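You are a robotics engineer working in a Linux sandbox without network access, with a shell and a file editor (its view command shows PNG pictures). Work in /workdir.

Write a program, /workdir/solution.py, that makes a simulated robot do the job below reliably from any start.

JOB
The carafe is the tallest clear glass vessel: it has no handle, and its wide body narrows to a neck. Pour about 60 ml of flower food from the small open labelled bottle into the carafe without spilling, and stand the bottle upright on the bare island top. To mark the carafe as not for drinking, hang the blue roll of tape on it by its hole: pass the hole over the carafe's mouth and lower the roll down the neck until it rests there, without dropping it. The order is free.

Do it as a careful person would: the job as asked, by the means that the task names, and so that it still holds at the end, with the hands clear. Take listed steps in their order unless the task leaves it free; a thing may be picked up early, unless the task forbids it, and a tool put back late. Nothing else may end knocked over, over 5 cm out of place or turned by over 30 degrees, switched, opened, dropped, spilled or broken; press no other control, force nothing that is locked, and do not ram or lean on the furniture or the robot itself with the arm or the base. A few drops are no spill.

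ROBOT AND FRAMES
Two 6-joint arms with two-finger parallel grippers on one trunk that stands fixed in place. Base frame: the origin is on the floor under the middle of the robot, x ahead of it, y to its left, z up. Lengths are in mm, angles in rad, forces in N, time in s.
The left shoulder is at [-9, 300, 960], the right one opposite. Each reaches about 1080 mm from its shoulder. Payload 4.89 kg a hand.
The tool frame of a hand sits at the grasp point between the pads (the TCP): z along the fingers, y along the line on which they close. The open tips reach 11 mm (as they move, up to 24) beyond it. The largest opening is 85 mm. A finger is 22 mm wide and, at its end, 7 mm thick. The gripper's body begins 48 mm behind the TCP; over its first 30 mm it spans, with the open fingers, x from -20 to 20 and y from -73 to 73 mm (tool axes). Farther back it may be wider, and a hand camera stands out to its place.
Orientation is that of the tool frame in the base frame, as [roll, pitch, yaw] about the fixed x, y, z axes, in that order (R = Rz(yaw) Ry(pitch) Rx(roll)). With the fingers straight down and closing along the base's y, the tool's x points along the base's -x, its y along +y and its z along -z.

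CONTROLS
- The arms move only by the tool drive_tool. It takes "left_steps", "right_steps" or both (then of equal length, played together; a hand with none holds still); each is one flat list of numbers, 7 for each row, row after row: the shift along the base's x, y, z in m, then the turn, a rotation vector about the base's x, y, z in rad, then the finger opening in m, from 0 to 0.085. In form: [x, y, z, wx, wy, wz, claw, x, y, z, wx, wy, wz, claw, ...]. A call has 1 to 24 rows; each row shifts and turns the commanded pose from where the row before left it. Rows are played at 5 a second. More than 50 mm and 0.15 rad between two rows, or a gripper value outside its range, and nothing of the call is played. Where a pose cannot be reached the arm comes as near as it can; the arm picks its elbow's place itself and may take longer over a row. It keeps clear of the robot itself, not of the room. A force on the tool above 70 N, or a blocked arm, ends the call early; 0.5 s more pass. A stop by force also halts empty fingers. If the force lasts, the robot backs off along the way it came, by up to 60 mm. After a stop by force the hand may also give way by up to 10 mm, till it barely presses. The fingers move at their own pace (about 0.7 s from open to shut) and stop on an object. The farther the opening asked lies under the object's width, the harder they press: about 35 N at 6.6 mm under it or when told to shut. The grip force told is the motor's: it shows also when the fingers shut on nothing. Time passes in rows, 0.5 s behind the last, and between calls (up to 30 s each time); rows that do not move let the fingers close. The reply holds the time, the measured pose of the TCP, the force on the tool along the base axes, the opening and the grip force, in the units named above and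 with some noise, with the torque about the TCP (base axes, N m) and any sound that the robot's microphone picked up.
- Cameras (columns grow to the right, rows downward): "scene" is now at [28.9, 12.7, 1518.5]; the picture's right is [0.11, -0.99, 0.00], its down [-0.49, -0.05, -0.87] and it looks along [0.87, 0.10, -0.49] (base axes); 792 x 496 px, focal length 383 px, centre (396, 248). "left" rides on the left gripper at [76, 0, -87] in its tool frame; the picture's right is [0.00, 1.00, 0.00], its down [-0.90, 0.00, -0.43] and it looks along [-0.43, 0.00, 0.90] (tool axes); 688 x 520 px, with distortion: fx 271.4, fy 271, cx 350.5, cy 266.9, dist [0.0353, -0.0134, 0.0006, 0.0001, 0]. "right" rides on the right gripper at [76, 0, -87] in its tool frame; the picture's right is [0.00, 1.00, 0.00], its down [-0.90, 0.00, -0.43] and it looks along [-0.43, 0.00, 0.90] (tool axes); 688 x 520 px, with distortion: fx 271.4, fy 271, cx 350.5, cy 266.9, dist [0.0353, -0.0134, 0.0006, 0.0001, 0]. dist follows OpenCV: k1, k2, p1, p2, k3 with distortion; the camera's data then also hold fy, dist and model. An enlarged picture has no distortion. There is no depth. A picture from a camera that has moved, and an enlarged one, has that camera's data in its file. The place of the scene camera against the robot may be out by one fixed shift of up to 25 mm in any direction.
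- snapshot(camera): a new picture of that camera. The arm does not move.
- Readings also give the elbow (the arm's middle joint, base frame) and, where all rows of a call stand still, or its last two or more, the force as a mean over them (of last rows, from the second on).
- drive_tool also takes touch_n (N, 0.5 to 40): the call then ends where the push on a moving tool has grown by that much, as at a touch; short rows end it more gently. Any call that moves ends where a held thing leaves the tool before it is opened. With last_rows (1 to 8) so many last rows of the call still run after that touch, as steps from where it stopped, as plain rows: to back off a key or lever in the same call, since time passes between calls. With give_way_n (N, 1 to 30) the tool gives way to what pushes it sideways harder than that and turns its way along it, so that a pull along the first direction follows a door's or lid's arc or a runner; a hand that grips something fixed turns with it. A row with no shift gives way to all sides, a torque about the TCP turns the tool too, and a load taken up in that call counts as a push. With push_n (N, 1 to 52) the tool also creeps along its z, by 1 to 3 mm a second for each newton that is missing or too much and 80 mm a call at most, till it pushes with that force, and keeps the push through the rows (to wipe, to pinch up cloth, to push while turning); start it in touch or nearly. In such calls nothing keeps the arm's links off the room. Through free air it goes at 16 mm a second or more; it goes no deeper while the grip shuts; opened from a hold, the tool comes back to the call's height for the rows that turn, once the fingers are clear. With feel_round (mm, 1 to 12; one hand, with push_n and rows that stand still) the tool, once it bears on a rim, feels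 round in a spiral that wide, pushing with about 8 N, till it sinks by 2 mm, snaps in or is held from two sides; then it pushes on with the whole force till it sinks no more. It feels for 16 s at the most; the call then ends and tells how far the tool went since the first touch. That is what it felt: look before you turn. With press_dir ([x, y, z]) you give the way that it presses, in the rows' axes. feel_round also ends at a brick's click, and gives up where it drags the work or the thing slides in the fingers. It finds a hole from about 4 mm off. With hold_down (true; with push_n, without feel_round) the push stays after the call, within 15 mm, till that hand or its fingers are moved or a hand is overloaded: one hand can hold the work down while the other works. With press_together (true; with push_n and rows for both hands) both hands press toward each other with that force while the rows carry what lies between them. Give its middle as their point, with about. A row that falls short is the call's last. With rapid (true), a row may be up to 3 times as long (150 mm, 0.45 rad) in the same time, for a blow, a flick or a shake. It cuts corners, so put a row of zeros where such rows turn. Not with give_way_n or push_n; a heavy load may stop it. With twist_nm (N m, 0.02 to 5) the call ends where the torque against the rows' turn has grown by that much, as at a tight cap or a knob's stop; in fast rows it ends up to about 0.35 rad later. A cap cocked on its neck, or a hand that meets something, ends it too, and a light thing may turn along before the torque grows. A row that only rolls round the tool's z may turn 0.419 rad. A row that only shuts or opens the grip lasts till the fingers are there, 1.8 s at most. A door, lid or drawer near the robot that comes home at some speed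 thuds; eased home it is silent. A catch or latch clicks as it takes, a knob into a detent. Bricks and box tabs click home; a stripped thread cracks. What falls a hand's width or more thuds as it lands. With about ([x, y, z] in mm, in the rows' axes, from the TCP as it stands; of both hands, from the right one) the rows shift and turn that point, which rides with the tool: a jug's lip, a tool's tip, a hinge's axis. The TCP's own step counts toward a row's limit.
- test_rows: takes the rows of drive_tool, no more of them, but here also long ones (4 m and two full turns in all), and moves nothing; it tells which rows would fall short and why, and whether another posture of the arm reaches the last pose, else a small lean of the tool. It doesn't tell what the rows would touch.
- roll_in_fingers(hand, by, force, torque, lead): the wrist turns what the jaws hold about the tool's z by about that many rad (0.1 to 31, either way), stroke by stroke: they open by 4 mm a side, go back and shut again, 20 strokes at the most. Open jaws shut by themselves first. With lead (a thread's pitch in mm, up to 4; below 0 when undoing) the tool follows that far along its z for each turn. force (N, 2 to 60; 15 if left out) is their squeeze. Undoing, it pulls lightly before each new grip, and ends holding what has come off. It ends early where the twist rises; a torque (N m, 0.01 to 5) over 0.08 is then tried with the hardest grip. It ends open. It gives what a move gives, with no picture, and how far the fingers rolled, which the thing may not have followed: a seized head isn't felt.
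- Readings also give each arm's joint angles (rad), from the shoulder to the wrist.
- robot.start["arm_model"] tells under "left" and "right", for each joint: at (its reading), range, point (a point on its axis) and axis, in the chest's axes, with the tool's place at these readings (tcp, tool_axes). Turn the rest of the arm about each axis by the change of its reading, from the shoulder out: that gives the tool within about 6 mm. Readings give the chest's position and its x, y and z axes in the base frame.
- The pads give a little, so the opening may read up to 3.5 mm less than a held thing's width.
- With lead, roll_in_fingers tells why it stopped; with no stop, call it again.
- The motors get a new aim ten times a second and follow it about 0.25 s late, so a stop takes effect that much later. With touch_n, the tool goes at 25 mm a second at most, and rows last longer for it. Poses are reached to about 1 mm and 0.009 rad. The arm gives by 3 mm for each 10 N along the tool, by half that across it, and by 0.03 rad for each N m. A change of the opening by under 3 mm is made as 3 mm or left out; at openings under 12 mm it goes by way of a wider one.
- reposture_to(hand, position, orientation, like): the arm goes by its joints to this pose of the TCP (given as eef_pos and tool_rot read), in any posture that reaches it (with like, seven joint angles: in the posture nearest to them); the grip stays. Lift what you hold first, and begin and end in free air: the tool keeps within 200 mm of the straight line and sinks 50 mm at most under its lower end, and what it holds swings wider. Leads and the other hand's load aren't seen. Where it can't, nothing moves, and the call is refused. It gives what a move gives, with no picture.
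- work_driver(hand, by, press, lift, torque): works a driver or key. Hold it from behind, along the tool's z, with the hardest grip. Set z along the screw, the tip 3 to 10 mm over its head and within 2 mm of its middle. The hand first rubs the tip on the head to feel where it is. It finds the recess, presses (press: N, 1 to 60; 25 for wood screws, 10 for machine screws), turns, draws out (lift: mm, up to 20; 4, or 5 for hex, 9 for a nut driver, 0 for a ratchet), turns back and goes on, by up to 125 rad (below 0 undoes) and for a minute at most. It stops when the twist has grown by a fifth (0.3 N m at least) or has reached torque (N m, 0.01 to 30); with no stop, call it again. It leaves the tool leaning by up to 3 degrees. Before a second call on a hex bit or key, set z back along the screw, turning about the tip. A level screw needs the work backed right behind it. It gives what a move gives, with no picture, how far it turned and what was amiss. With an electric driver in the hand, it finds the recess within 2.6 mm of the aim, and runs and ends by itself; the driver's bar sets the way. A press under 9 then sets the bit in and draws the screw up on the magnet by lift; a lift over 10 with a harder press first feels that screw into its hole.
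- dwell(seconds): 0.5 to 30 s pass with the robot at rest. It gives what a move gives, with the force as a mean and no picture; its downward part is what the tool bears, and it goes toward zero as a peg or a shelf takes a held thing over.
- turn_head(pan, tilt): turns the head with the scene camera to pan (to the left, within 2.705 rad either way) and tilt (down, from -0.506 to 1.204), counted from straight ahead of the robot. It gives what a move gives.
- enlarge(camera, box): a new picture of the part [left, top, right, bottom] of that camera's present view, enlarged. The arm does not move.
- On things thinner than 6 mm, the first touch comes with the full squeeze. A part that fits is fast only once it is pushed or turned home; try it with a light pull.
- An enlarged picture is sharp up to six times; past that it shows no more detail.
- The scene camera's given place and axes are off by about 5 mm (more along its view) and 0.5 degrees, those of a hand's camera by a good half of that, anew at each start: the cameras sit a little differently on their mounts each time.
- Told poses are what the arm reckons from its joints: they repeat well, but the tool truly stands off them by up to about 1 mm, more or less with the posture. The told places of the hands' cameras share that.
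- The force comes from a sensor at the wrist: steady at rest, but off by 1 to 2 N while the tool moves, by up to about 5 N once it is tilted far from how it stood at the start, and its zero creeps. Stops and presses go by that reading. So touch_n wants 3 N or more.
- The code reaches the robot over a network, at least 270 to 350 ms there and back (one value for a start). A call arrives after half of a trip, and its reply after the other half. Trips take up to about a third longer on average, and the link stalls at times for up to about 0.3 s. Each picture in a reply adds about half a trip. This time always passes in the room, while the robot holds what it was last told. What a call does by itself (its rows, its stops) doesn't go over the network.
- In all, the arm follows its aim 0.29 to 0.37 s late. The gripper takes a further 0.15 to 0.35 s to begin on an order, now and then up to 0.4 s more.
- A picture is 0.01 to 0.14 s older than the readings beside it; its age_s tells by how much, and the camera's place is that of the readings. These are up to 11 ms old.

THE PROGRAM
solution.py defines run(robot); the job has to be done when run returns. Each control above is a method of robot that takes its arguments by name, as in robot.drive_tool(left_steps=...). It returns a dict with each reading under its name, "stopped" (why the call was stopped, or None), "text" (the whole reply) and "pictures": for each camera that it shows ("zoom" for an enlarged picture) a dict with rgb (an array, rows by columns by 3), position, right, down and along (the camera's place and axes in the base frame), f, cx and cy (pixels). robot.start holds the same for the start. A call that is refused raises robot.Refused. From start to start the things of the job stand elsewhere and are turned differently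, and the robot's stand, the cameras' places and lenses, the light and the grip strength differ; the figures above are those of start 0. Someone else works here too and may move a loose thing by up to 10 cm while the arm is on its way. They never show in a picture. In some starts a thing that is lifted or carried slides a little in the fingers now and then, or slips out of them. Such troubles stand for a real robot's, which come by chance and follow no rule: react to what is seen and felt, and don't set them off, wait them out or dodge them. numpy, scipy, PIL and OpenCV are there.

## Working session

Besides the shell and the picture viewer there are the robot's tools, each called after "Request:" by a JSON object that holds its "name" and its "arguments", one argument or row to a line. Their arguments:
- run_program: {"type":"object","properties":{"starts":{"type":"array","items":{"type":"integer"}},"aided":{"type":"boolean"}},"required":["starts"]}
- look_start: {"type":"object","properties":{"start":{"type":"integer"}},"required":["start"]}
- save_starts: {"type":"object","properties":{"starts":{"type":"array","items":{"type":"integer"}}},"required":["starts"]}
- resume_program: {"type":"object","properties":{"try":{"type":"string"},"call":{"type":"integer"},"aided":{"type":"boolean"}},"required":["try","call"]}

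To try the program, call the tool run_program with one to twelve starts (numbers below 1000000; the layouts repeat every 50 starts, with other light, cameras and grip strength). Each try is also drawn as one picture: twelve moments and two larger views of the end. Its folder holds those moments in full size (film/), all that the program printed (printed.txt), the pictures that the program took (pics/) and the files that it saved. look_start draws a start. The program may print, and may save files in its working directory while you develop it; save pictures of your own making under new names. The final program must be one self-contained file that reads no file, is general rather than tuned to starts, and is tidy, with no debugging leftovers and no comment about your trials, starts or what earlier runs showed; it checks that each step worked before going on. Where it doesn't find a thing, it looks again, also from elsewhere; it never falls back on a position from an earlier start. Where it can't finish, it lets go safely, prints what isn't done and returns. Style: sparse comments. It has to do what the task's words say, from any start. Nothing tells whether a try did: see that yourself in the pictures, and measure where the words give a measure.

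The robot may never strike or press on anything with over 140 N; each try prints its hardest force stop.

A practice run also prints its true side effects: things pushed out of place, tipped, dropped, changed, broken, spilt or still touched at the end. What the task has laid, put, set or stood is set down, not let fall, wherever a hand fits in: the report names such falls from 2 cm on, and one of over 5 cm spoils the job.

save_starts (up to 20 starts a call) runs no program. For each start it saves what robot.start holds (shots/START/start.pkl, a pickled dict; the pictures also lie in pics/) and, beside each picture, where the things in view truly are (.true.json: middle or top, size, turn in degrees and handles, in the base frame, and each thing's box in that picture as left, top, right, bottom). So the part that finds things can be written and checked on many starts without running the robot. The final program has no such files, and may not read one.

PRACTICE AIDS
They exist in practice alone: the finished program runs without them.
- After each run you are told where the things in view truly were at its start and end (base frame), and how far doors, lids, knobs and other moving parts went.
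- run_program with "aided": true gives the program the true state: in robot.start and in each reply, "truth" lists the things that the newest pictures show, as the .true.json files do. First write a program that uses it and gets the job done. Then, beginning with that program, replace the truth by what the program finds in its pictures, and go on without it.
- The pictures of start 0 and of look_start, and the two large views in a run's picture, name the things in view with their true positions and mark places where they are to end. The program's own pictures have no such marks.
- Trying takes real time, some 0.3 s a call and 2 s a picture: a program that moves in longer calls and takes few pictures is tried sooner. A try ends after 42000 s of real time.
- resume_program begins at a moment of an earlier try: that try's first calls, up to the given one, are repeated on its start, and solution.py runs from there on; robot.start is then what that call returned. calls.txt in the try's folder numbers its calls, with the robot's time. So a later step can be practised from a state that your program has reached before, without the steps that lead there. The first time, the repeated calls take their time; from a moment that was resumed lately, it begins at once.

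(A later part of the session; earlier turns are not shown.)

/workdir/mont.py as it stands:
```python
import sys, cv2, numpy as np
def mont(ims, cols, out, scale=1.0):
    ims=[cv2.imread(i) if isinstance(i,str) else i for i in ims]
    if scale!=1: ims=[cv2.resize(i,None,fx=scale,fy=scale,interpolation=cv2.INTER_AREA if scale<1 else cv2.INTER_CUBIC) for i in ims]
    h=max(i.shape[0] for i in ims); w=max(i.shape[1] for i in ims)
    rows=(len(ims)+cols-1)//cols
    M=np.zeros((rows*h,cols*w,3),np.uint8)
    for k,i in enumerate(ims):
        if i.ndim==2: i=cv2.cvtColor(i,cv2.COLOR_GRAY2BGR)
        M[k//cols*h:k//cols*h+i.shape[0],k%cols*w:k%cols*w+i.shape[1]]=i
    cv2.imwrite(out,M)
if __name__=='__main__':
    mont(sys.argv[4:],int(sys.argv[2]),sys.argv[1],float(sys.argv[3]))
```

```bash
cd /workdir; ls; ls src dev runs; cat src/10_head.py; cat src/20_see.py
```

```text
dev
mont.py
pics
runs
shots
solution.py
src
start0
v
dev:
base.py
e1.py
e2.py
e3.py
e4.py
e5.py
ld.py
r2.py
r3.py
r4.py
rect.py
t1.py
t2.py
t3.py

runs:
003_start0
004_start0
005_start0
006_start0
007_start0
008_start12
008_start16
008_start36
008_start8
009_start1
009_start10
009_start13
009_start14
009_start18
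009_start19
009_start2
009_start20
009_start21
009_start3
009_start5
009_start7
010_start22
010_start24
010_start25
010_start26
010_start27
010_start29
010_start31
010_start34
010_start35
010_start37
010_start38
010_start39

src:
10_head.py
20_see.py
"""Hang the roll of tape on the carafe's neck and pour 60 ml of flower food into it.

Lengths are in mm, angles in rad, everything in the base frame unless said otherwise.
"""
import itertools

import cv2
import numpy as np
from scipy import ndimage
from scipy.spatial.transform import Rotation

X, Y, UP = np.eye(3)
deg = np.radians

WORKTOP = 900.0
REACH = (450.0, 1030.0, -560.0, 560.0)

# Shapes: radii, and heights over each thing's own foot.
ROLL_R, CORE_R, HOLE_R, ROLL_H = 56.0, 40.5, 38.0, 25.0
CARAFE = ((0, 49), (115, 49), (185, 28), (203, 28), (250, 37))
CARAFE_H, RIM_R, FLOOR_Z, SEAT_Z, ML_PER_MM = 250.0, 35.8, 6.0, 151.0, 6.7
BOTTLE = ((0, 28), (104, 28), (129, 13), (148, 13))
BOTTLE_R, BOTTLE_H, LIP_R, RING_R, RING_Z = 28.3, 148.0, 13.0, 14.5, 131.0
LABEL_Z, BAND_Z, LABEL_TOP = 22.3, 71.5, 84.0


def unit(v):
    return v / np.linalg.norm(v, axis=-1, keepdims=True)


def turn(vector):
    return Rotation.from_rotvec(vector).as_matrix()


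def turn_between(a, b):
    return Rotation.from_matrix(b @ a.T).as_rotvec()


def level(heading):
    heading = np.asarray(heading, float)
    return np.stack([np.cos(heading), np.sin(heading), np.zeros_like(heading)], -1)


def bearing(v):
    return float(np.arctan2(v[1], v[0]))


def apart(a, b):
    return float(np.hypot(a[0] - b[0], a[1] - b[1]))


def at_height(p, z):
    return np.array([p[0], p[1], z])


def tipping(axis):
    """The least turn that takes the vertical to this axis."""
    normal = np.cross(UP, axis)
    return turn(normal * np.arctan2(np.linalg.norm(normal), axis[2]) / max(np.linalg.norm(normal), 1e-12))


def lean(axis):
    return float(np.arccos(np.clip(axis[2], -1, 1)))


# ---------------------------------------------------------------- seeing

class View:
    """One picture with its camera and a few colour maps."""

    def __init__(self, picture):
        self.eye = np.array(picture["position"], float)
        self.axes = np.array([picture["right"], picture["down"], picture["along"]], float)
        self.focal = np.array([picture["f"], picture.get("fy", picture["f"])], float)
        self.centre = np.array([picture["cx"], picture["cy"]], float) - 0.5
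        self.dist = np.array(picture.get("dist", np.zeros(5)), float)
        self.rgb = cv2.GaussianBlur(picture["rgb"].astype(np.float32) / 255, (0, 0), 0.7)
        self.size = np.array(self.rgb.shape[1::-1])
        r, g, b = cv2.split(self.rgb)
        grey = (r + g + b) / 3
        usual = max(float(np.percentile(grey, 65)), 0.15)
        self.maps = {
            "grey": grey / usual,
            "log": np.log(grey + 0.1 * usual),
            "blue": (b - (r + g) / 2) / usual,
            "green": (g - (r + b) / 2) / usual,
            "blueness": (b - np.maximum(r, g)) / (b + 0.05),
            "greenness": (g - np.maximum(r, b)) / (g + 0.05),
        }

    def project(self, points):
        local = (points - self.eye) @ self.axes.T
        xy = local[..., :2] / np.maximum(local[..., 2:], 1.0)
        if self.dist.any():
            k1, k2, p1, p2, _ = self.dist
            x, y = xy[..., 0], xy[..., 1]
            r2 = np.minimum(x * x + y * y, 3.0)
            gain = 1 + k1 * r2 + k2 * r2 * r2
            xy = np.stack([x * gain + 2 * p1 * x * y + p2 * (r2 + 2 * x * x),
                           y * gain + 2 * p2 * x * y + p1 * (r2 + 2 * y * y)], -1)
        return xy * self.focal + self.centre

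    def scale(self, points):
        return self.focal[0] / np.maximum((points - self.eye) @ self.axes[2], 1.0)

    def inside(self, uv):
        return ((uv >= 0) & (uv <= self.size - 1)).all(-1)

    def read(self, name, uv):
        image = self.rgb if name == "rgb" else self.maps[name]
        grid = np.clip(uv, -9, 9999).astype(np.float32).reshape(-1, uv.shape[-2], 2)
        values = cv2.remap(image, grid, None, cv2.INTER_LINEAR, borderMode=cv2.BORDER_REPLICATE)
        return values.reshape(uv.shape[:-1] + image.shape[2:])

    def box(self, points):
        uv = self.project(np.asarray(points, float))
        low, high = np.clip(uv.min(0), 0, self.size - 24), np.clip(uv.max(0), 24, self.size)
        return [int(v) for v in (*low, *np.maximum(high, low + 24))]


def around(foot, radius, low, high):
    """Points on an upright cylinder, to frame a picture with."""
    ring = foot + radius * level(np.linspace(0, 2 * np.pi, 16))
    return np.vstack([ring + low * UP, ring + high * UP])


def plane(region, z, step):
    x, y = np.meshgrid(np.arange(region[0], region[1], step), np.arange(region[2], region[3], step), indexing="ij")
    return np.stack([x, y, np.full_like(x, z)], -1)


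def near(p, radius):
    return p[0] - radius, p[0] + radius, p[1] - radius, p[1] + radius


def peaks(score, grid, spacing, count):
    best = (score == ndimage.maximum_filter(score, spacing)) & (score > 0)
    order = np.argsort(-score[best])[:count]
    return list(zip(score[best][order], grid[best][order]))


# An outline is a list of (points, tangents, way to the higher side, map, kind of edge) in the thing's own frame.

def arc(radius, z, angles, radial, upward, name, kind="step"):
    out = level(angles)
    return radius * out + z * UP, level(angles + np.pi / 2), radial * out + upward * UP, name, kind


def flanks(eye, low, high, count, name, kind="step", sign=1):
    (z0, r0), (z1, r1) = low, high
    slope = (r1 - r0) / (z1 - z0)
    cosine = (r0 + slope * (eye[2] - z0)) / max(np.hypot(eye[0], eye[1]), 1e-6)
    if abs(cosine) > 0.85:
        return []
    share = (np.arange(count)[:, None] + 0.5) / count
    lines = []
    for side in (-1, 1):
        out = level(bearing(eye) + side * np.arccos(cosine))
        a, b = r0 * out + z0 * UP, r1 * out + z1 * UP
        lines.append((a + share * (b - a), np.tile(unit(b - a), (count, 1)), np.tile(-sign * out, (count, 1)), name, kind))
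    return lines


def roll_outline(eye):
    angles = np.linspace(0, 2 * np.pi, 72, endpoint=False)
    facing = level(angles) @ eye > ROLL_R
    lines = flanks(eye, (2, ROLL_R), (ROLL_H - 2, ROLL_R), 6, "blue")
    for z, face_seen, inward in ((ROLL_H, eye[2] > ROLL_H, -1), (0, eye[2] < 0, 1)):
        lines.append(arc(ROLL_R, z, angles[facing != face_seen], -1, inward, "blue"))
        if inward * (z - eye[2]) > 0.3 * np.linalg.norm(eye):
            lines.append(arc(CORE_R, z, angles, 1, 0, "blue"))
    return lines


def label_outline(eye):
    half = 0.8 * np.arccos(min(BOTTLE_R / np.hypot(eye[0], eye[1]), 1))
    front = bearing(eye) + np.linspace(-half, half, 18)
    return [arc(BOTTLE_R, LABEL_Z, front, 0, 1, "grey"), arc(BOTTLE_R, BAND_Z, front, 0, -1, "grey"),
            *flanks(eye, (LABEL_Z + 3, BOTTLE_R), (BAND_Z - 3, BOTTLE_R), 10, "grey", "either"),
            *flanks(eye, (BAND_Z + 1, BOTTLE_R), (LABEL_TOP - 1, BOTTLE_R), 4, "green"),
            *flanks(eye, (6, BOTTLE_R - 0.7), (LABEL_Z - 2, BOTTLE_R - 0.7), 4, "grey", sign=-1)]


def bottle_outline(eye):
    angles = np.linspace(0, 2 * np.pi, 20, endpoint=False)
    return label_outline(eye) + [arc(RING_R, RING_Z, angles, 1, 0, "green", "light line")]


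def rim_outline(eye):
    return [arc(RIM_R, CARAFE_H, np.linspace(0, 2 * np.pi, 90, endpoint=False), 1, 0, "grey", "dark line")]


def carafe_outline(eye):
    lines = rim_outline(eye)
    for (z0, r0), (z1, r1) in zip(CARAFE, CARAFE[1:]):
        lines += flanks(eye, (z0 + 4, r0 - 1), (z1 - 4, r1 - 1), (z1 - z0) // 10, "grey", "line")
    return lines


def edge_strength(view, name, kind, uv, normal, scale):
    gap = np.maximum(1.2 if kind in ("step", "either") else 1.8, scale * (0.4 if "line" not in kind else 2.0))
    shift = normal[:, None] * gap[:, None, None]
    high, low = view.read(name, uv + shift), view.read(name, uv - shift)
    if kind in ("step", "either"):
        return high - low if kind == "step" else abs(high - low)
    middle = sum(view.read(name, uv + k * shift) for k in (-0.35, 0, 0.35)) / 3
    ridge = middle - (high + low) / 2
    ridge -= np.sign(ridge) * np.minimum(abs(ridge), abs(high - low) / 4)
    return {"light line": ridge, "dark line": -ridge, "line": 2 * abs(ridge)}[kind]


def match_edges(view, outline, foot, frame, reach):
    """Each outline point with the nearest fitting edge of the picture across it."""
    found = []
    for points, tangents, higher, name, kind in outline((view.eye - foot) @ frame):
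        if not len(points):
            continue
        world = foot + points @ frame.T
        uv, scale = view.project(world), view.scale(world)
        along = unit(view.project(world + 0.1 * tangents @ frame.T) - uv + 1e-9)
        normal = along[:, ::-1] * [1, -1]
        normal *= np.where(((view.project(world + 0.1 * higher @ frame.T) - uv) * normal).sum(1) < 0, -1, 1)[:, None]
        span = np.maximum(reach * scale, 2.5)
        steps = np.linspace(-1, 1, 2 * int(min(span.max(), 30)) + 11)
        offsets = span[:, None] * steps
        strength = edge_strength(view, name, kind, uv[:, None] + offsets[..., None] * normal[:, None], normal, scale)
        best = 1 + np.argmax((strength * (1 - 0.4 * steps ** 2))[:, 1:-1], 1)
        rows = np.arange(len(best))
        a, b, c = (strength[rows, best + k] for k in (-1, 0, 1))
        fine = np.clip((a - c) / np.minimum(2 * (a - 2 * b + c), -1e-6), -1, 1)
        target = uv + normal * (offsets[rows, best] + fine * span * (steps[1] - steps[0]))[:, None]
        weight = np.clip(b / 0.06 - 0.4, 0, 1) * (b >= np.maximum(a, c) - 0.01) * view.inside(uv)
        found.append((points, normal, target, scale, weight))
    return [np.concatenate(part) for part in zip(*found)]


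def fit(view, outline, foot, axis=UP, shifts=(X, Y), tilts=(), reach=8.0):
    """Fit a body of revolution to the picture. Gives its foot, its axis and the share of its outline that is seen."""
    foot, frame = np.array(foot, float), tipping(axis)
    moves = [(np.asarray(s), np.zeros(3)) for s in shifts] + [(np.zeros(3), np.asarray(t) / 60) for t in tilts]
    for width in reach * np.array([1, 0.7, 0.45, 0.25, 0.15]):
        points, normal, target, scale, weight = match_edges(view, outline, foot, frame, max(width, 1.2))

        def misses(p, f):
            return ((view.project(p + points @ f.T) - target) * normal).sum(1) / scale

        for sharpness in (1, 0.6, 0.4, 0.3):
            miss = misses(foot, frame)
            slopes = np.column_stack([(misses(foot + 0.1 * s, turn(0.1 * t) @ frame) - miss) / 0.1 for s, t in moves])
            trust = weight / (1 + (miss / np.maximum(width * sharpness, 0.5 / scale)) ** 2) ** 2
            step = np.linalg.solve(slopes.T * trust @ slopes + 0.02 * np.eye(len(moves)), -slopes.T * trust @ miss)
            for amount, (s, t) in zip(np.clip(step, -2 * reach, 2 * reach), moves):
                foot, frame = foot + amount * s, turn(amount * t) @ frame
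    close = abs(misses(foot, frame)) < np.maximum(0.7, 1.0 / scale)
    return foot, frame[:, 2], float((weight * close).mean())


def facing_points(view, grid, radius, heights, angles):
    toward = np.arctan2(view.eye[1] - grid[..., 1], view.eye[0] - grid[..., 0])
    out = level(toward[..., None] + np.asarray(angles))
    return np.concatenate([grid[..., None, :] + radius * out + z * UP for z in heights], -2)


def mean_at(view, name, points, low=-9.0, high=9.0):
    uv = view.project(points)
    values = view.read(name, uv.reshape(len(uv), -1, 2)).reshape(uv.shape[:-1])
    return np.clip(values, low, high).mean(-1), view.inside(uv).mean(-1)


def best_fit(view, outline, guesses, least, reach=8.0):
    """The guess that fits best. Its range is left free, as the camera's height is not known exactly."""
    fits = [fit(view, outline, guess, shifts=(X, Y, UP), reach=reach) for guess in guesses]
    foot, _, seen = max(fits, key=lambda f: f[2] * (abs(f[0][2] - guesses[0][2]) < 45), default=(None, None, 0))
    if seen < least:
        return None
    middle = outline(view.eye - foot)[0][0][:, 2].mean() * UP
    ray = foot + middle - view.eye
    return foot + ray * (guesses[0][2] - foot[2]) / min(ray[2], -0.2 * np.linalg.norm(ray))


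def find_roll(view, region, z):
    grid = plane(region, z, 4.0)
    angles = np.linspace(-np.pi, np.pi, 16, endpoint=False)
    face, _ = mean_at(view, "blueness", facing_points(view, grid, 48, [ROLL_H], angles), 0.1, 0.3)
    side, _ = mean_at(view, "blueness", facing_points(view, grid, ROLL_R, [ROLL_H / 2], [-0.8, 0, 0.8]), 0.1, 0.3)
    guesses = [p for _, p in peaks(face + 0.3 * side - 0.2, grid, 15, 2)]
    return best_fit(view, roll_outline, guesses, 0.45, reach=10)


def find_bottle(view, region, z):
    grid = plane(region, z, 4.0)
    angles = [-0.9, -0.45, 0, 0.45, 0.9]
    white, seen = mean_at(view, "log", facing_points(view, grid, BOTTLE_R, [27, 37, 52, 68], angles))
    dark, _ = mean_at(view, "log", facing_points(view, grid, BOTTLE_R, [13], angles))
    band = facing_points(view, grid, BOTTLE_R, [79], angles)
    green, _ = mean_at(view, "greenness", band, 0, 0.3)
    score = np.clip(white - dark, 0, 2) * np.clip(white - mean_at(view, "log", band)[0], 0, 1.5) * green * (seen > 0.9)
    return best_fit(view, bottle_outline, [p for s, p in peaks(score, grid, 11, 4) if s > 0.03], 0.55)


def find_carafe(view, region, z):
    pad = 40
    grid = plane(np.add(region, (-pad, pad, -pad, pad)), z + CARAFE_H, 1.0)
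    uv = view.project(grid)
    flat = view.read("log", uv)
    sigma = max(1.3, 0.9 / float(view.scale(grid.mean((0, 1)))))
    xx, xy, yy = (ndimage.gaussian_filter(flat, sigma, order=o) * view.inside(uv) * sigma ** 2
                  for o in ((2, 0), (1, 1), (0, 2)))
    rows, cols = flat.shape[0] - 2 * pad, flat.shape[1] - 2 * pad
    score = np.zeros((rows, cols), np.float32)
    for c, s, _ in level(np.linspace(0, 2 * np.pi, 60, endpoint=False)):
        i, j = pad + round(RIM_R * c), pad + round(RIM_R * s)
        part = np.s_[i:i + rows, j:j + cols]
        across = c * c * xx[part] + 2 * c * s * xy[part] + s * s * yy[part]
        along = xx[part] + yy[part] - across
        score += np.clip((across - abs(along)) / 0.03, -0.3, 1) / 60
    guesses = [p - CARAFE_H * UP for s, p in peaks(score, grid[pad:-pad, pad:-pad], 21, 5) if s > 0.3]
    return best_fit(view, carafe_outline, guesses, 0.5, reach=3)


def find_edge(view, inside, half=150.0):
    """The island's front edge, as the first long straight step met on the way from a point on the top to the robot."""
    x, y = np.arange(REACH[0] - 60, inside[0], 1.0), np.arange(-half, half, 4.0)
    blur = max(1.0, 0.8 / float(view.scale(inside)))
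    slopes, steps = np.linspace(-0.12, 0.12, 25), []
    for slope in slopes:
        grid = np.stack(np.broadcast_arrays(x[:, None] + slope * y, inside[1] + y, inside[2]), -1)
        uv = view.project(grid)
        change = ndimage.gaussian_filter1d(np.log(view.read("rgb", uv) + 0.05), blur, axis=0, order=1) * blur
        steps.append(np.linalg.norm(np.median(change * view.inside(uv)[..., None], axis=1), axis=1))
    best = int(np.argmax(np.max(steps, axis=1)))
    step = steps[best]
    found = np.flatnonzero((step == ndimage.maximum_filter1d(step, 9)) & (step > max(0.04, 0.15 * step.max())))
    if not len(found):
        return None
    return np.array([x[found[-1]], inside[1], inside[2]]), unit(np.array([1, -slopes[best], 0]))
```

```bash
cd /workdir; cat dev/base.py; cat dev/ld.py; cat dev/e4.py
```

```text
import numpy as np, cv2, pickle
from scipy.spatial.transform import Rotation
UP = np.array([0., 0., 1.])
def unit(v):
    v=np.asarray(v,float); return v/np.linalg.norm(v)
def rot(v): return Rotation.from_rotvec(v).as_matrix()
def rotvec(R): return Rotation.from_matrix(R).as_rotvec()
def level(a): return np.array([np.cos(a),np.sin(a),0.])
def tool(heading,pitch,roll=0.):
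    """heading, pitch below level; roll 0: camera under/near side"""
    z=level(heading)*np.cos(pitch)-UP*np.sin(pitch)
    y=level(heading+np.pi/2)
    R=np.column_stack([np.cross(y,z),y,z])
    return R@rot([0,0,roll])
CAM=np.array([76.,0,-87])
def ik(side,p,R,flip=1):
    s=-1 if side=='left' else 1
    z=R[:,2]; w=p-242.1*z-np.array([60,-s*420,960.])
    h=np.hypot(w[0],w[1])
    if h<140: return None
    phi=np.arctan2(w[1],w[0])-np.arcsin(s*134/h)
    u=level(phi); n=level(phi+np.pi/2)
    c6=np.clip(s*n@z,-1,1); s6=flip*max(np.sqrt(1-c6*c6),1e-6)
    l=np.cross((z-s*n*c6)/s6,n)
    a=np.arctan2(-l[2],l@u)
    r,hh=w@u-100*np.cos(a),w[2]+100*np.sin(a)
    c4=(r*r+hh*hh-425**2-392**2)/(2*425*392)
    if abs(c4)>1: return None
    q4=np.arccos(c4); q2=np.arctan2(r,hh)-np.arctan2(392*np.sin(q4),425+392*c4)
    q5=(q2+q4-a+1.335)%(2*np.pi)-1.335
    q7=s*np.arctan2(np.cross(-l,R[:,0])@z,-l@R[:,0])
    return np.array([s*phi,q2,0,q4,q5,np.arctan2(s6,c6),q7])
class Bot:
    def __init__(s,robot):
        s.r=robot; s.st=dict(robot.start); s.claw={h:robot.start[h+'_grip_width'] if robot.start[h+'_grip_width']<84 else 85. for h in('left','right')}; s.n=0
    def upd(s,r):
        s.st.update(r); return r
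    def pose(s,h):
        return np.array(s.st[h+'_eef_pos'],float),Rotation.from_euler('xyz',s.st[h+'_tool_rot']).as_matrix()
    def truth(s,n):
        return [t for t in s.st['truth'] if t['name'].startswith(n)][0]
    def follow(s,h,poses,**kw):
        p0,R0=s.pose(h); rows=[]
        for p,R in poses:
            rows.append(list((p-p0)/1000)+list(rotvec(R@R0.T))+[max(s.claw[h],0)/1000]); p0,R0=p,R
        for i in range(0,len(rows),24):
            r=s.upd(s.r.drive_tool(**{h+'_steps':[float(x) for row in rows[i:i+24] for x in row]},**kw))
            if r['stopped']: print('STOPPED',r['stopped']); break
        return r
    def move(s,h,p=None,R=None,step=35,turn=0.12,**kw):
        p0,R0=s.pose(h); p=p0 if p is None else np.array(p,float); R=R0 if R is None else R
        w=rotvec(R@R0.T); n=int(max(np.linalg.norm(p-p0)/step,np.linalg.norm(w)/turn))+1
        r=s.follow(h,[(p0+(p-p0)*k/n,rot(w*k/n)@R0) for k in range(1,n+1)]+[(p,R)],**kw)
        p1,R1=s.pose(h)
        print(h,'->',p.round(1),'err',(p1-p).round(1),np.linalg.norm(rotvec(R1@R.T)).round(3),'F',r[h+'_contact_force'],'q',r[h+'_joint angles'],'w',r[h+'_grip_width'])
        return r
    def grip(s,h,w):
        s.claw[h]=w; r=s.follow(h,[s.pose(h)]*6); print(h,'grip',w,r[h+'_grip_width'],r[h+'_finger_force'],r[h+'_contact_force']); return r
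    def repost(s,h,p,R,flip=1):
        q=ik(h,np.array(p,float),R,flip); print('like',q)
        r=s.upd(s.r.reposture_to(hand=h,position=[float(x) for x in p],orientation=[float(x) for x in Rotation.from_matrix(R).as_euler('xyz')],like=[float(x) for x in q]))
        print(h,'repost',r['clock'],r[h+'_eef_pos'],r[h+'_joint angles'],r['stopped']); return r
    def snap(s,c,name=None):
        r=s.upd(s.r.snapshot(camera=c)); P=r['pictures'][c]; s.keep(P,name); return P
    def keep(s,P,name):
        if name: pickle.dump((P,{k:v for k,v in s.st.items() if k!='pictures'}),open(name+'.pkl','wb')); cv2.imwrite('my_'+name+'.png',P['rgb'][...,::-1])
    def zoom(s,c,box,name=None):
        r=s.upd(s.r.enlarge(camera=c,box=[int(x) for x in box])); P=r['pictures']['zoom']; s.keep(P,name); return P
def proj(P,X):
    d=np.asarray(X,float)-P['position']; z=d@P['along']; x=d@P['right']/z; y=d@P['down']/z
    if 'dist' in P:
        k1,k2,p1,p2,k3=P['dist']; r2=x*x+y*y; g=1+k1*r2+k2*r2*r2
        x,y=x*g+2*p1*x*y+p2*(r2+2*x*x),y*g+p1*(r2+2*y*y)+2*p2*x*y
    return np.stack([P['cx']+P['f']*x,P['cy']+P.get('fy',P['f'])*y],-1)
def boxof(P,c,r,h):
    X=np.array([[c[0]+a*r,c[1]+b*r,z] for a in(-1,1) for b in(-1,1) for z in h]); u=proj(P,X); H,W=P['rgb'].shape[:2]
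    return [max(u[:,0].min(),0),max(u[:,1].min(),0),min(u[:,0].max(),W),min(u[:,1].max(),H)]
import glob,pickle,sys,os,time
sys.path.insert(0,'/workdir')
from mont import mont
exec(''.join(open(f).read() for f in sorted(glob.glob('/workdir/src/[0-9]*.py'))))
np.set_printoptions(precision=1,suppress=True,linewidth=200)
def LP(p): return pickle.load(open(p,'rb'))[0]
def truth_of(d):
    T={}
    for f in('truth','truth2'):
        for t in pickle.load(open(f'{d}/{f}.pkl','rb')): T[t['name'].split()[0]]=np.r_[(t.get('centre') or t['top'])[:2],900.]
    return T
SURV=sorted(glob.glob('/workdir/runs/00[89]_*')+glob.glob('/workdir/runs/010_*'),key=lambda d:int(d.split('start')[1]))
def draw(view,outline,foot,axis=UP,im=None,col=(0,255,255)):
    im=(view.rgb[...,::-1]*255).astype(np.uint8).copy() if im is None else im
    F=tipping(axis)
    for l in outline((view.eye-foot)@F):
        for u in view.project(foot+l[0]@F.T): cv2.circle(im,(int(round(u[0])),int(round(u[1]))),1,col,-1)
    return im
def run(robot):
    b=Bot(robot); b.claw['right']=0
    C=np.array([713,-127,900.]);B=np.array([775,-363,900.])
    def cam(h,pos,R): b.move(h,np.array(pos)-R@CAM,R)
    RL=tool(-0.6,np.radians(35))
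    cam('left',C-330*level(-.6)+[0,0,50],RL)
    cam('left',C-330*level(-.6)+[0,0,16],RL)
    R=tool(0.1,np.radians(35)); g=B+[0,0,65]
    d=level(0.1+np.pi/2); ax=np.cross(UP,d)
    def pose(th,lip):
        Q=rot(ax*np.radians(th)); return lip-Q@(148*UP+13*d)+Q@(g-B),Q@R
    lip=C+[0,0,278]-10*d
    P=b.snap('left'); box=boxof(P,C,52,[900,925])
    b.zoom('left',box,f'l0')
    b.follow('right',[pose(t,lip) for t in np.linspace(60,70,5)[1:]])
    for th in (82,84,86,87,88,89,90,91,92,93):
        r=b.follow('right',[pose(t,lip) for t in list(np.linspace(70,th,8)[1:])+[th]*10+list(np.linspace(th,70,6)[1:])])
        print(th,r['clock'])
        b.zoom('left',box,f'la{th}')
        r=b.upd(robot.dwell(seconds=3))
        b.zoom('left',box,f'lb{th}')
        b.snap('right',f'r{th}')
    b.follow('right',[pose(t,lip) for t in np.linspace(70,60,4)[1:]])
    b.follow('right',[pose(th,lip+(1-th/60)*(-110*d+20*UP)) for th in np.linspace(60,0,20)])
    b.zoom('left',box,f'lzend')
    b.move('right',g+[0,0,30],R,step=25)
    b.move('right',g-[0,0,5],R,step=3,touch_n=4)
    b.grip('right',85); b.move('right',g-110*R[:,2],R)
    P=b.snap('right'); b.zoom('right',boxof(P,B,30,[900,1000]),'botend')
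    b.move('right',g+[-30,0,170],tool(0.1,np.radians(70)))
    P=b.snap('right'); b.zoom('right',boxof(P,B,30,[900,1050]),'botend2')
    b.zoom('left',box,f'lzend2')
```

```bash
cd /workdir; cat runs/005_start0/printed.txt | head -60; cat runs/005_start0/calls.txt | head -20; python3 -c "
import pickle,pprint
s=pickle.load(open('shots/0/start.pkl','rb'))
pprint.pprint({k:v for k,v in s.items() if k not in('pictures',)},width=200)
print({k:list(v.keys()) for k,v in s['pictures'].items()})
"; cat shots/0/pics/*scene*.true.json 2>/dev/null | head -c 3000; ls shots/0 shots/0/pics
```

```text
left -> [ 380.  330. 1360.] err [-0.4  0.  -0.1] 0.002 F [0.3, -0.4, -0.4] q [-0.141, -0.267, 0.0, 1.204, 0.937, 1.569, -0.141] w 85.1
left -> [ 420.  200. 1200.] err [ 0.3  0.  -0.2] 0.005 F [5.9, 0.0, 1.0] q [-0.136, -0.721, 0.0, 2.325, 2.417, 0.99, -0.483] w 85.1
left -> [618.  -62.  962.4] err [-0.3  0.1 -0.5] 0.003 F [5.8, -0.4, 1.0] q [0.503, 0.543, 0.0, 1.918, 3.416, 1.491, -0.054] w 85.1
right -> [ 500. -350. 1200.] err [-0.6  0.1  0.4] 0.001 F [-2.0, 1.3, -0.3] q [-0.368, -0.609, 0.0, 2.302, 2.599, 1.192, -0.281] w 85.1
right -> [ 685.3 -372.  1028.1] err [-0.1 -0.   0.4] 0.001 F [-2.0, 1.6, 0.1] q [-0.251, 0.197, 0.0, 2.204, 3.33, 1.285, -0.206] w 85.1
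right -> [ 775. -363.  965.] err [ 0.3 -0.2  0. ] 0.002 F [-2.1, 1.1, 0.2] q [-0.19, 0.497, 0.0, 1.984, 3.421, 1.335, -0.168] w 85.1
empty [-2.11, 0.93, 0.41] [-0.14, -0.1, -0.15]
right grip 0 52.7 33.8 [-0.8, 1.2, 3.8]
right -> [ 775. -363.  995.] err [ 0.4  0.2 -0.7] 0.001 F [-1.3, 1.2, -2.9] q [-0.188, 0.44, 0.0, 1.97, 3.349, 1.335, -0.168] w 52.7
lifted 30.2 [-1.54, 1.29, -2.9] [-0.17, -0.18, -0.24]
lifted 33.1 [-1.54, 1.29, -2.92] [-0.14, -0.18, -0.21]
lifted 36.0 [-1.54, 1.29, -2.89] [-0.12, -0.22, -0.18]
lifted 38.9 [-1.53, 1.32, -2.87] [-0.14, -0.15, -0.19]
right -> [ 726.3 -259.3 1115. ] err [ 0.1  0.4 -0.4] 0.006 F [-1.8, 0.7, -2.7] q [0.012, 0.188, 0.0, 1.936, 3.079, 1.494, -0.054] w 52.7
up 44.3 [-1.85, 0.54, -2.69] [-0.11, -0.16, -0.14]
66 53.9 ['clock: 53.9', 'left_eef_pos: [618.3, -61.5, 962.3]'] []
66 58.3 [-2.35, 1.03, -2.34] [-0.07, 0.0, -0.04] 65.67388226018605
70 60.6 ['clock: 60.6', 'left_eef_pos: [618.3, -61.5, 962.3]'] []
70 65.1 [-1.94, 1.46, -2.83] [-0.09, -0.02, -0.01] 70.16293393852887
72 67.4 ['clock: 67.4', 'left_eef_pos: [618.3, -61.5, 962.3]'] []
72 71.8 [-2.19, 1.94, -2.19] [-0.02, 0.06, -0.09] 72.0306032861313
74 74.2 ['clock: 74.2', 'left_eef_pos: [618.3, -61.5, 962.3]'] []
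74 78.5 [-2.32, 1.88, -2.56] [-0.09, 0.0, -0.09] 74.06139585102852
76 80.9 ['clock: 80.9', 'left_eef_pos: [618.3, -61.5, 962.3]'] []
76 85.3 [-1.59, 1.7, -2.68] [-0.07, 0.01, -0.12] 75.95190673724788
78 87.7 ['clock: 87.7', 'left_eef_pos: [618.3, -61.5, 962.3]'] []
78 92.1 [-2.25, 1.08, -2.24] [-0.03, 0.1, 0.05] 77.91197176623534
80 94.5 ['clock: 94.5', 'left_eef_pos: [618.3, -61.5, 962.3]'] []
80 98.8 [-1.8, 1.64, -2.62] [-0.07, 0.04, -0.1] 80.00153090528461
82 101.2 ['clock: 101.2', 'left_eef_pos: [618.3, -61.5, 962.3]'] []
82 105.6 [-1.9, 1.71, -1.99] [-0.01, 0.14, -0.08] 81.97772577812333
84 108.0 ['clock: 108.0', 'left_eef_pos: [618.3, -61.5, 962.3]'] []
84 112.4 [-2.33, 1.44, -2.38] [-0.06, 0.03, 0.03] 84.10930645476779
clock: 112.4
left_eef_pos: [618.3, -61.5, 962.3]
left_tool_rot: [-3.138, 0.958, 2.543]
left_contact_force: [5.9, -0.2, 0.9]
left_mean force: [5.9, -0.01, 1.04]
left_torque: [0.1, 0.66, -0.32]
left_grip_width: 85.1
left_finger_force: 0.1
left_joint angles: [0.501, 0.541, 0.0, 1.918, 3.416, 1.489, -0.056]
left_elbow: [248.9, 309.0, 1323.8]
right_eef_pos: [722.5, -220.3, 1182.1]
right_tool_rot: [-1.633, 0.082, -2.082]
right_contact_force: [-2.4, 1.1, -2.6]
right_mean force: [-2.33, 1.44, -2.38]
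right_torque: [-0.06, 0.03, 0.03]
right_grip_width: 52.7
right_finger_force: 33.6
right_joint angles: [0.367, 0.515, 0.0, 1.691, 3.679, 2.44, -1.414]
right_elbow: [253.1, -338.1, 1330.1]
chest position: [0.0, -0.0, 960.0]
chest axes: [[1.0, 0.0, -0.0001], [0.0, 1.0, 0.0], [0.0001, 0.0, 1.0]]
head pan, tilt: [0.11, 0.513] [{'name': 'bottle of flower food', 'centre': [722.0, -211.0, 1182.0], 'size': [56.0, 56.0, 148.0], 'yaw': 180.0, 'tilt': 84, 'foot_top_z': [1135.0, 1229.0]}, {'name': 'carafe', 'centre': [713.0, -127.0, 1025.0], 'size': [98.0, 98.0, 250.0], 'yaw': -1.0, 'tilt': 0, 'foot_top_z': [900.0, 1150.0]}, {'name': 'island top', 'top': [1060.0, 150.0, 900.0], 'size': [1140.0, 880.0], 'yaw': -90.0}, {'name': 'masking tape', 'centre': [763.0, 125.0, 912.0], 'size': [112.0, 112.0, 25.0], 'yaw': 167.0, 'tilt': 0, 'foot_top_z': [900.0, 925.0]}, {'name': 'stem offcut', 'centre': [880.0, -187.0, 903.0], 'size': [18.0, 5.0, 5.0], 'yaw': 59.0, 'tilt': 0, 'foot_top_z': [900.0, 905.0]}, {'name': 'rose leaf', 'centre': [921.0, -141.0, 901.0], 'size': [47.0, 27.0, 4.0], 'yaw': -27.0, 'tilt': 2, 'foot_top_z': [899.0, 904.0]}, {'name': 'rose leaf', 'centre': [890.0, 136.0, 901.0], 'size': [44.0, 25.0, 3.0], 'yaw': 76.0, 'tilt': 1, 'foot_top_z': [900.0, 903.0]}, {'name': 'rose petal', 'centre': [918.0, -284.0, 903.0], 'size': [37.0, 35.0, 8.0], 'yaw': 19.0, 'tilt': 5, 'foot_top_z': [897.0, 909.0]}, {'name': 'rose leaf', 'centre': [895.0, -384.0, 902.0], 'size': [41.0, 24.0, 3.0], 'yaw': -61.0, 'tilt': 1, 'foot_top_z': [900.0, 904.0]}, {'name': 'stem offcut', 'centre': [994.0, -183.0, 903.0], 'size': [24.0, 5.0, 5.0], 'yaw': -38.0, 'tilt': 0, 'foot_top_z': [900.0, 905.0]}, {'name': 'bud vase', 'centre': [1020.0, 20.0, 975.0], 'size': [69.0, 69.0, 150.0], 'yaw': -90.0, 'tilt': 0, 'foot_top_z':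 [900.0, 1050.0]}, {'name': 'stem offcut', 'centre': [962.0, -422.0, 903.0], 'size': [29.0, 5.0, 5.0], 'yaw': -124.0, 'tilt': 0, 'foot_top_z': [900.0, 905.0]}, {'name': 'petal bowl', 'centre': [980.0, 180.0, 934.0], 'size': [150.0, 148.0, 68.0], 'yaw': -90.0, 'tilt': 0, 'foot_top_z': [900.0, 968.0]}]
up 123.8 [-1.98, 1.17, -2.36] [-0.13, -0.1, -0.18]
right -> [ 775. -363.  995.] err [-0.1 -0.3  0.3] 0.003 F [-2.2, 2.1, -1.5] q [-0.192, 0.438, 0.0, 1.97, 3.348, 1.332, -0.171] w 52.7
lifted 129.8 [-2.27, 2.03, -1.61] [-0.2, -0.09, -0.28]
STOPPED stopped in row 13 (right hand): the force on the tool changed by as much as was asked; the commanded pose now lies on the row's line, as far along as the tool got
right -> [ 775. -363.  960.] err [ 0.5 -0.4  5.5] 0.008 F [-1.6, 1.2, -0.2] q [-0.192, 0.501, 0.0, 1.986, 3.433, 1.33, -0.169] w 52.7
1 2.7 s drive_tool
2 5.9 s drive_tool
3 9.5 s drive_tool
4 12.5 s drive_tool
5 15.3 s drive_tool
6 15.6 s snapshot
7 18.2 s drive_tool
8 18.6 s snapshot
9 21.6 s dwell
10 24.5 s drive_tool
11 24.8 s snapshot
12 26.8 s drive_tool
13 27.2 s snapshot
14 30.2 s dwell
15 33.1 s dwell
16 36.0 s dwell
17 38.9 s dwell
18 41.5 s drive_tool
19 44.3 s dwell
20 49.3 s drive_tool
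{'arm_model': {'left': {'at': [0.52203, 0.0473, 0.0, 0.9327, 0.97965, 1.57062, 0.52203],
                        'axis': [[0.0, 0.0, -1.0], [0.4986, 0.8668, 0.0], [0.0, 0.0, 0.0], [0.4986, 0.8668, 0.0], [-0.4986, -0.8668, 0.0], [0.8668, -0.4986, -0.0003], [0.0003, 0.0, 1.0]],
                        'point': [[60.0, 420.0, 0.0], [-8.8, 300.4, 0.0], [-8.8, 300.4, 0.0], [73.9, 403.9, 424.5], [356.1, 241.6, 642.9], [292.8, 131.5, 642.9], [379.4, 81.7, 542.9]],
                        'range': [[-2.96706, 2.96706], [-1.65806, 1.95477], [0.0, 0.0], [0.03491, 2.86234], [-1.15192, 4.76475], [-2.96706, 2.96706], [-3.05433, 3.05433]],
                        'slides': [False, False, False, False, False, False, False],
                        'tcp': [379.4, 81.7, 400.8],
                        'tool_axes': [[-1.0, 0.0, 0.0003], [0.0, 1.0, 0.0], [-0.0003, 0.0, -1.0]]},
               'right': {'at': [0.22951, -0.2817, 0.0, 1.20916, 0.93026, 1.56975, 0.23003],
                         'axis': [[0.0, 0.0, 1.0], [-0.2275, 0.9738, 0.0], [0.0, 0.0, 0.0], [-0.2275, 0.9738, 0.0], [0.2275, -0.9738, 0.0], [-0.9738, -0.2275, -0.0028], [0.0025, 0.0016, -1.0]],
                         'point': [[60.0, -420.0, 0.0], [28.6, -285.6, 0.0], [28.6, -285.6, 0.0], [-56.6, -440.1, 408.2], [248.8, -368.7, 643.4], [219.9, -245.1, 643.4], [317.5, -222.1, 543.7]],
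                         'range': [[-2.96706, 2.96706], [-1.65806, 1.95477], [0.0, 0.0], [0.03491, 2.86234], [-1.15192, 4.76475], [-2.96706, 2.96706], [-3.05433, 3.05433]],
                         'slides': [False, False, False, False, False, False, False],
                         'tcp': [317.9, -221.9, 401.6],
                         'tool_axes': [[-1.0, 0.0006, -0.0025], [0.0005, 1.0, 0.0016], [0.0025, 0.0016, -1.0]]}},
 'chest axes': [[1.0, -0.0002, 0.0], [0.0002, 1.0, 0.0], [0.0, 0.0, 1.0]],
 'chest position': [0.0, -0.0, 960.0],
 'clock': 0.0,
 'head pan, tilt': [0.11, 0.513],
 'left_contact_force': [0.0, 0.0, 0.0],
 'left_eef_pos': [379.5, 81.6, 1360.8],
 'left_elbow': [74.0, 404.1, 1384.7],
 'left_finger_force': 0.1,
 'left_grip_width': 85.1,
 'left_joint angles': [0.522, 0.047, 0.0, 0.932, 0.979, 1.571, 0.522],
 'left_tool_rot': [3.141, 0.0, -3.141],
 'left_torque': [0.0, 0.0, 0.0],
 'right_contact_force': [0.0, 0.0, 0.0],
 'right_eef_pos': [317.9, -221.9, 1361.5],
 'right_elbow': [-56.9, -439.8, 1367.9],
 'right_finger_force': 0.0,
 'right_grip_width': 85.1,
 'right_joint angles': [0.229, -0.281, 0.0, 1.21, 0.93, 1.569, 0.23],
 'right_tool_rot': [3.14, 0.001, -3.141],
 'right_torque': [0.0, 0.0, 0.0],
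 'stopped': None,
 'text': 'clock: 0.0\n'
         'left_eef_pos: [379.5, 81.6, 1360.8]\n'
         'left_tool_rot: [3.141, 0.0, -3.141]\n'
         'left_contact_force: [0.0, 0.0, 0.0]\n'
         'left_torque: [0.0, 0.0, 0.0]\n'
         'left_grip_width: 85.1\n'
         'left_finger_force: 0.1\n'
         'left_joint angles: [0.522, 0.047, 0.0, 0.932, 0.979, 1.571, 0.522]\n'
         'left_elbow: [74.0, 404.1, 1384.7]\n'
         'right_eef_pos: [317.9, -221.9, 1361.5]\n'
         'right_tool_rot: [3.14, 0.001, -3.141]\n'
         'right_contact_force: [0.0, 0.0, 0.0]\n'
         'right_torque: [0.0, 0.0, 0.0]\n'
         'right_grip_width: 85.1\n'
         'right_finger_force: 0.0\n'
         'right_joint angles: [0.229, -0.281, 0.0, 1.21, 0.93, 1.569, 0.23]\n'
         'right_elbow: [-56.9, -439.8, 1367.9]\n'
         'chest position: [0.0, -0.0, 960.0]\n'
         'chest axes: [[1.0, -0.0002, 0.0], [0.0002, 1.0, 0.0], [0.0, 0.0, 1.0]]\n'
         'head pan, tilt: [0.11, 0.513]'}
{'scene': ['position', 'right', 'down', 'along', 'f', 'cx', 'cy', 'age_s', 'rgb'], 'right': ['position', 'right', 'down', 'along', 'f', 'cx', 'cy', 'fy', 'dist', 'model', 'age_s', 'rgb'], 'left': ['position', 'right', 'down', 'along', 'f', 'cx', 'cy', 'fy', 'dist', 'model', 'age_s', 'rgb']}
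{"time_s": 0.0, "things": [{"name": "bottle of flower food", "centre": [775.0, -363.0, 974.0], "size": [56.0, 56.0, 148.0], "yaw": 138.0, "tilt": 0, "foot_top_z": [900.0, 1048.0], "box": [570, 273, 607, 335]}, {"name": "carafe", "centre": [713.0, -127.0, 1025.0], "size": [98.0, 98.0, 250.0], "yaw": -1.0, "tilt": 0, "foot_top_z": [900.0, 1150.0], "box": [464, 235, 519, 352]}, {"name": "island top", "top": [1060.0, 150.0, 900.0], "size": [1140.0, 880.0], "yaw": -90.0}, {"name": "masking tape", "centre": [763.0, 125.0, 912.0], "size": [112.0, 112.0, 25.0], "yaw": 167.0, "tilt": 0, "foot_top_z": [900.0, 925.0], "box": [357, 294, 403, 331]}]}shots/0:
pics
start.pkl

shots/0/pics:
000_left.json
000_left.png
000_left.true.json
000_right.json
000_right.png
000_right.true.json
000_scene.json
000_scene.png
000_scene.true.json
```

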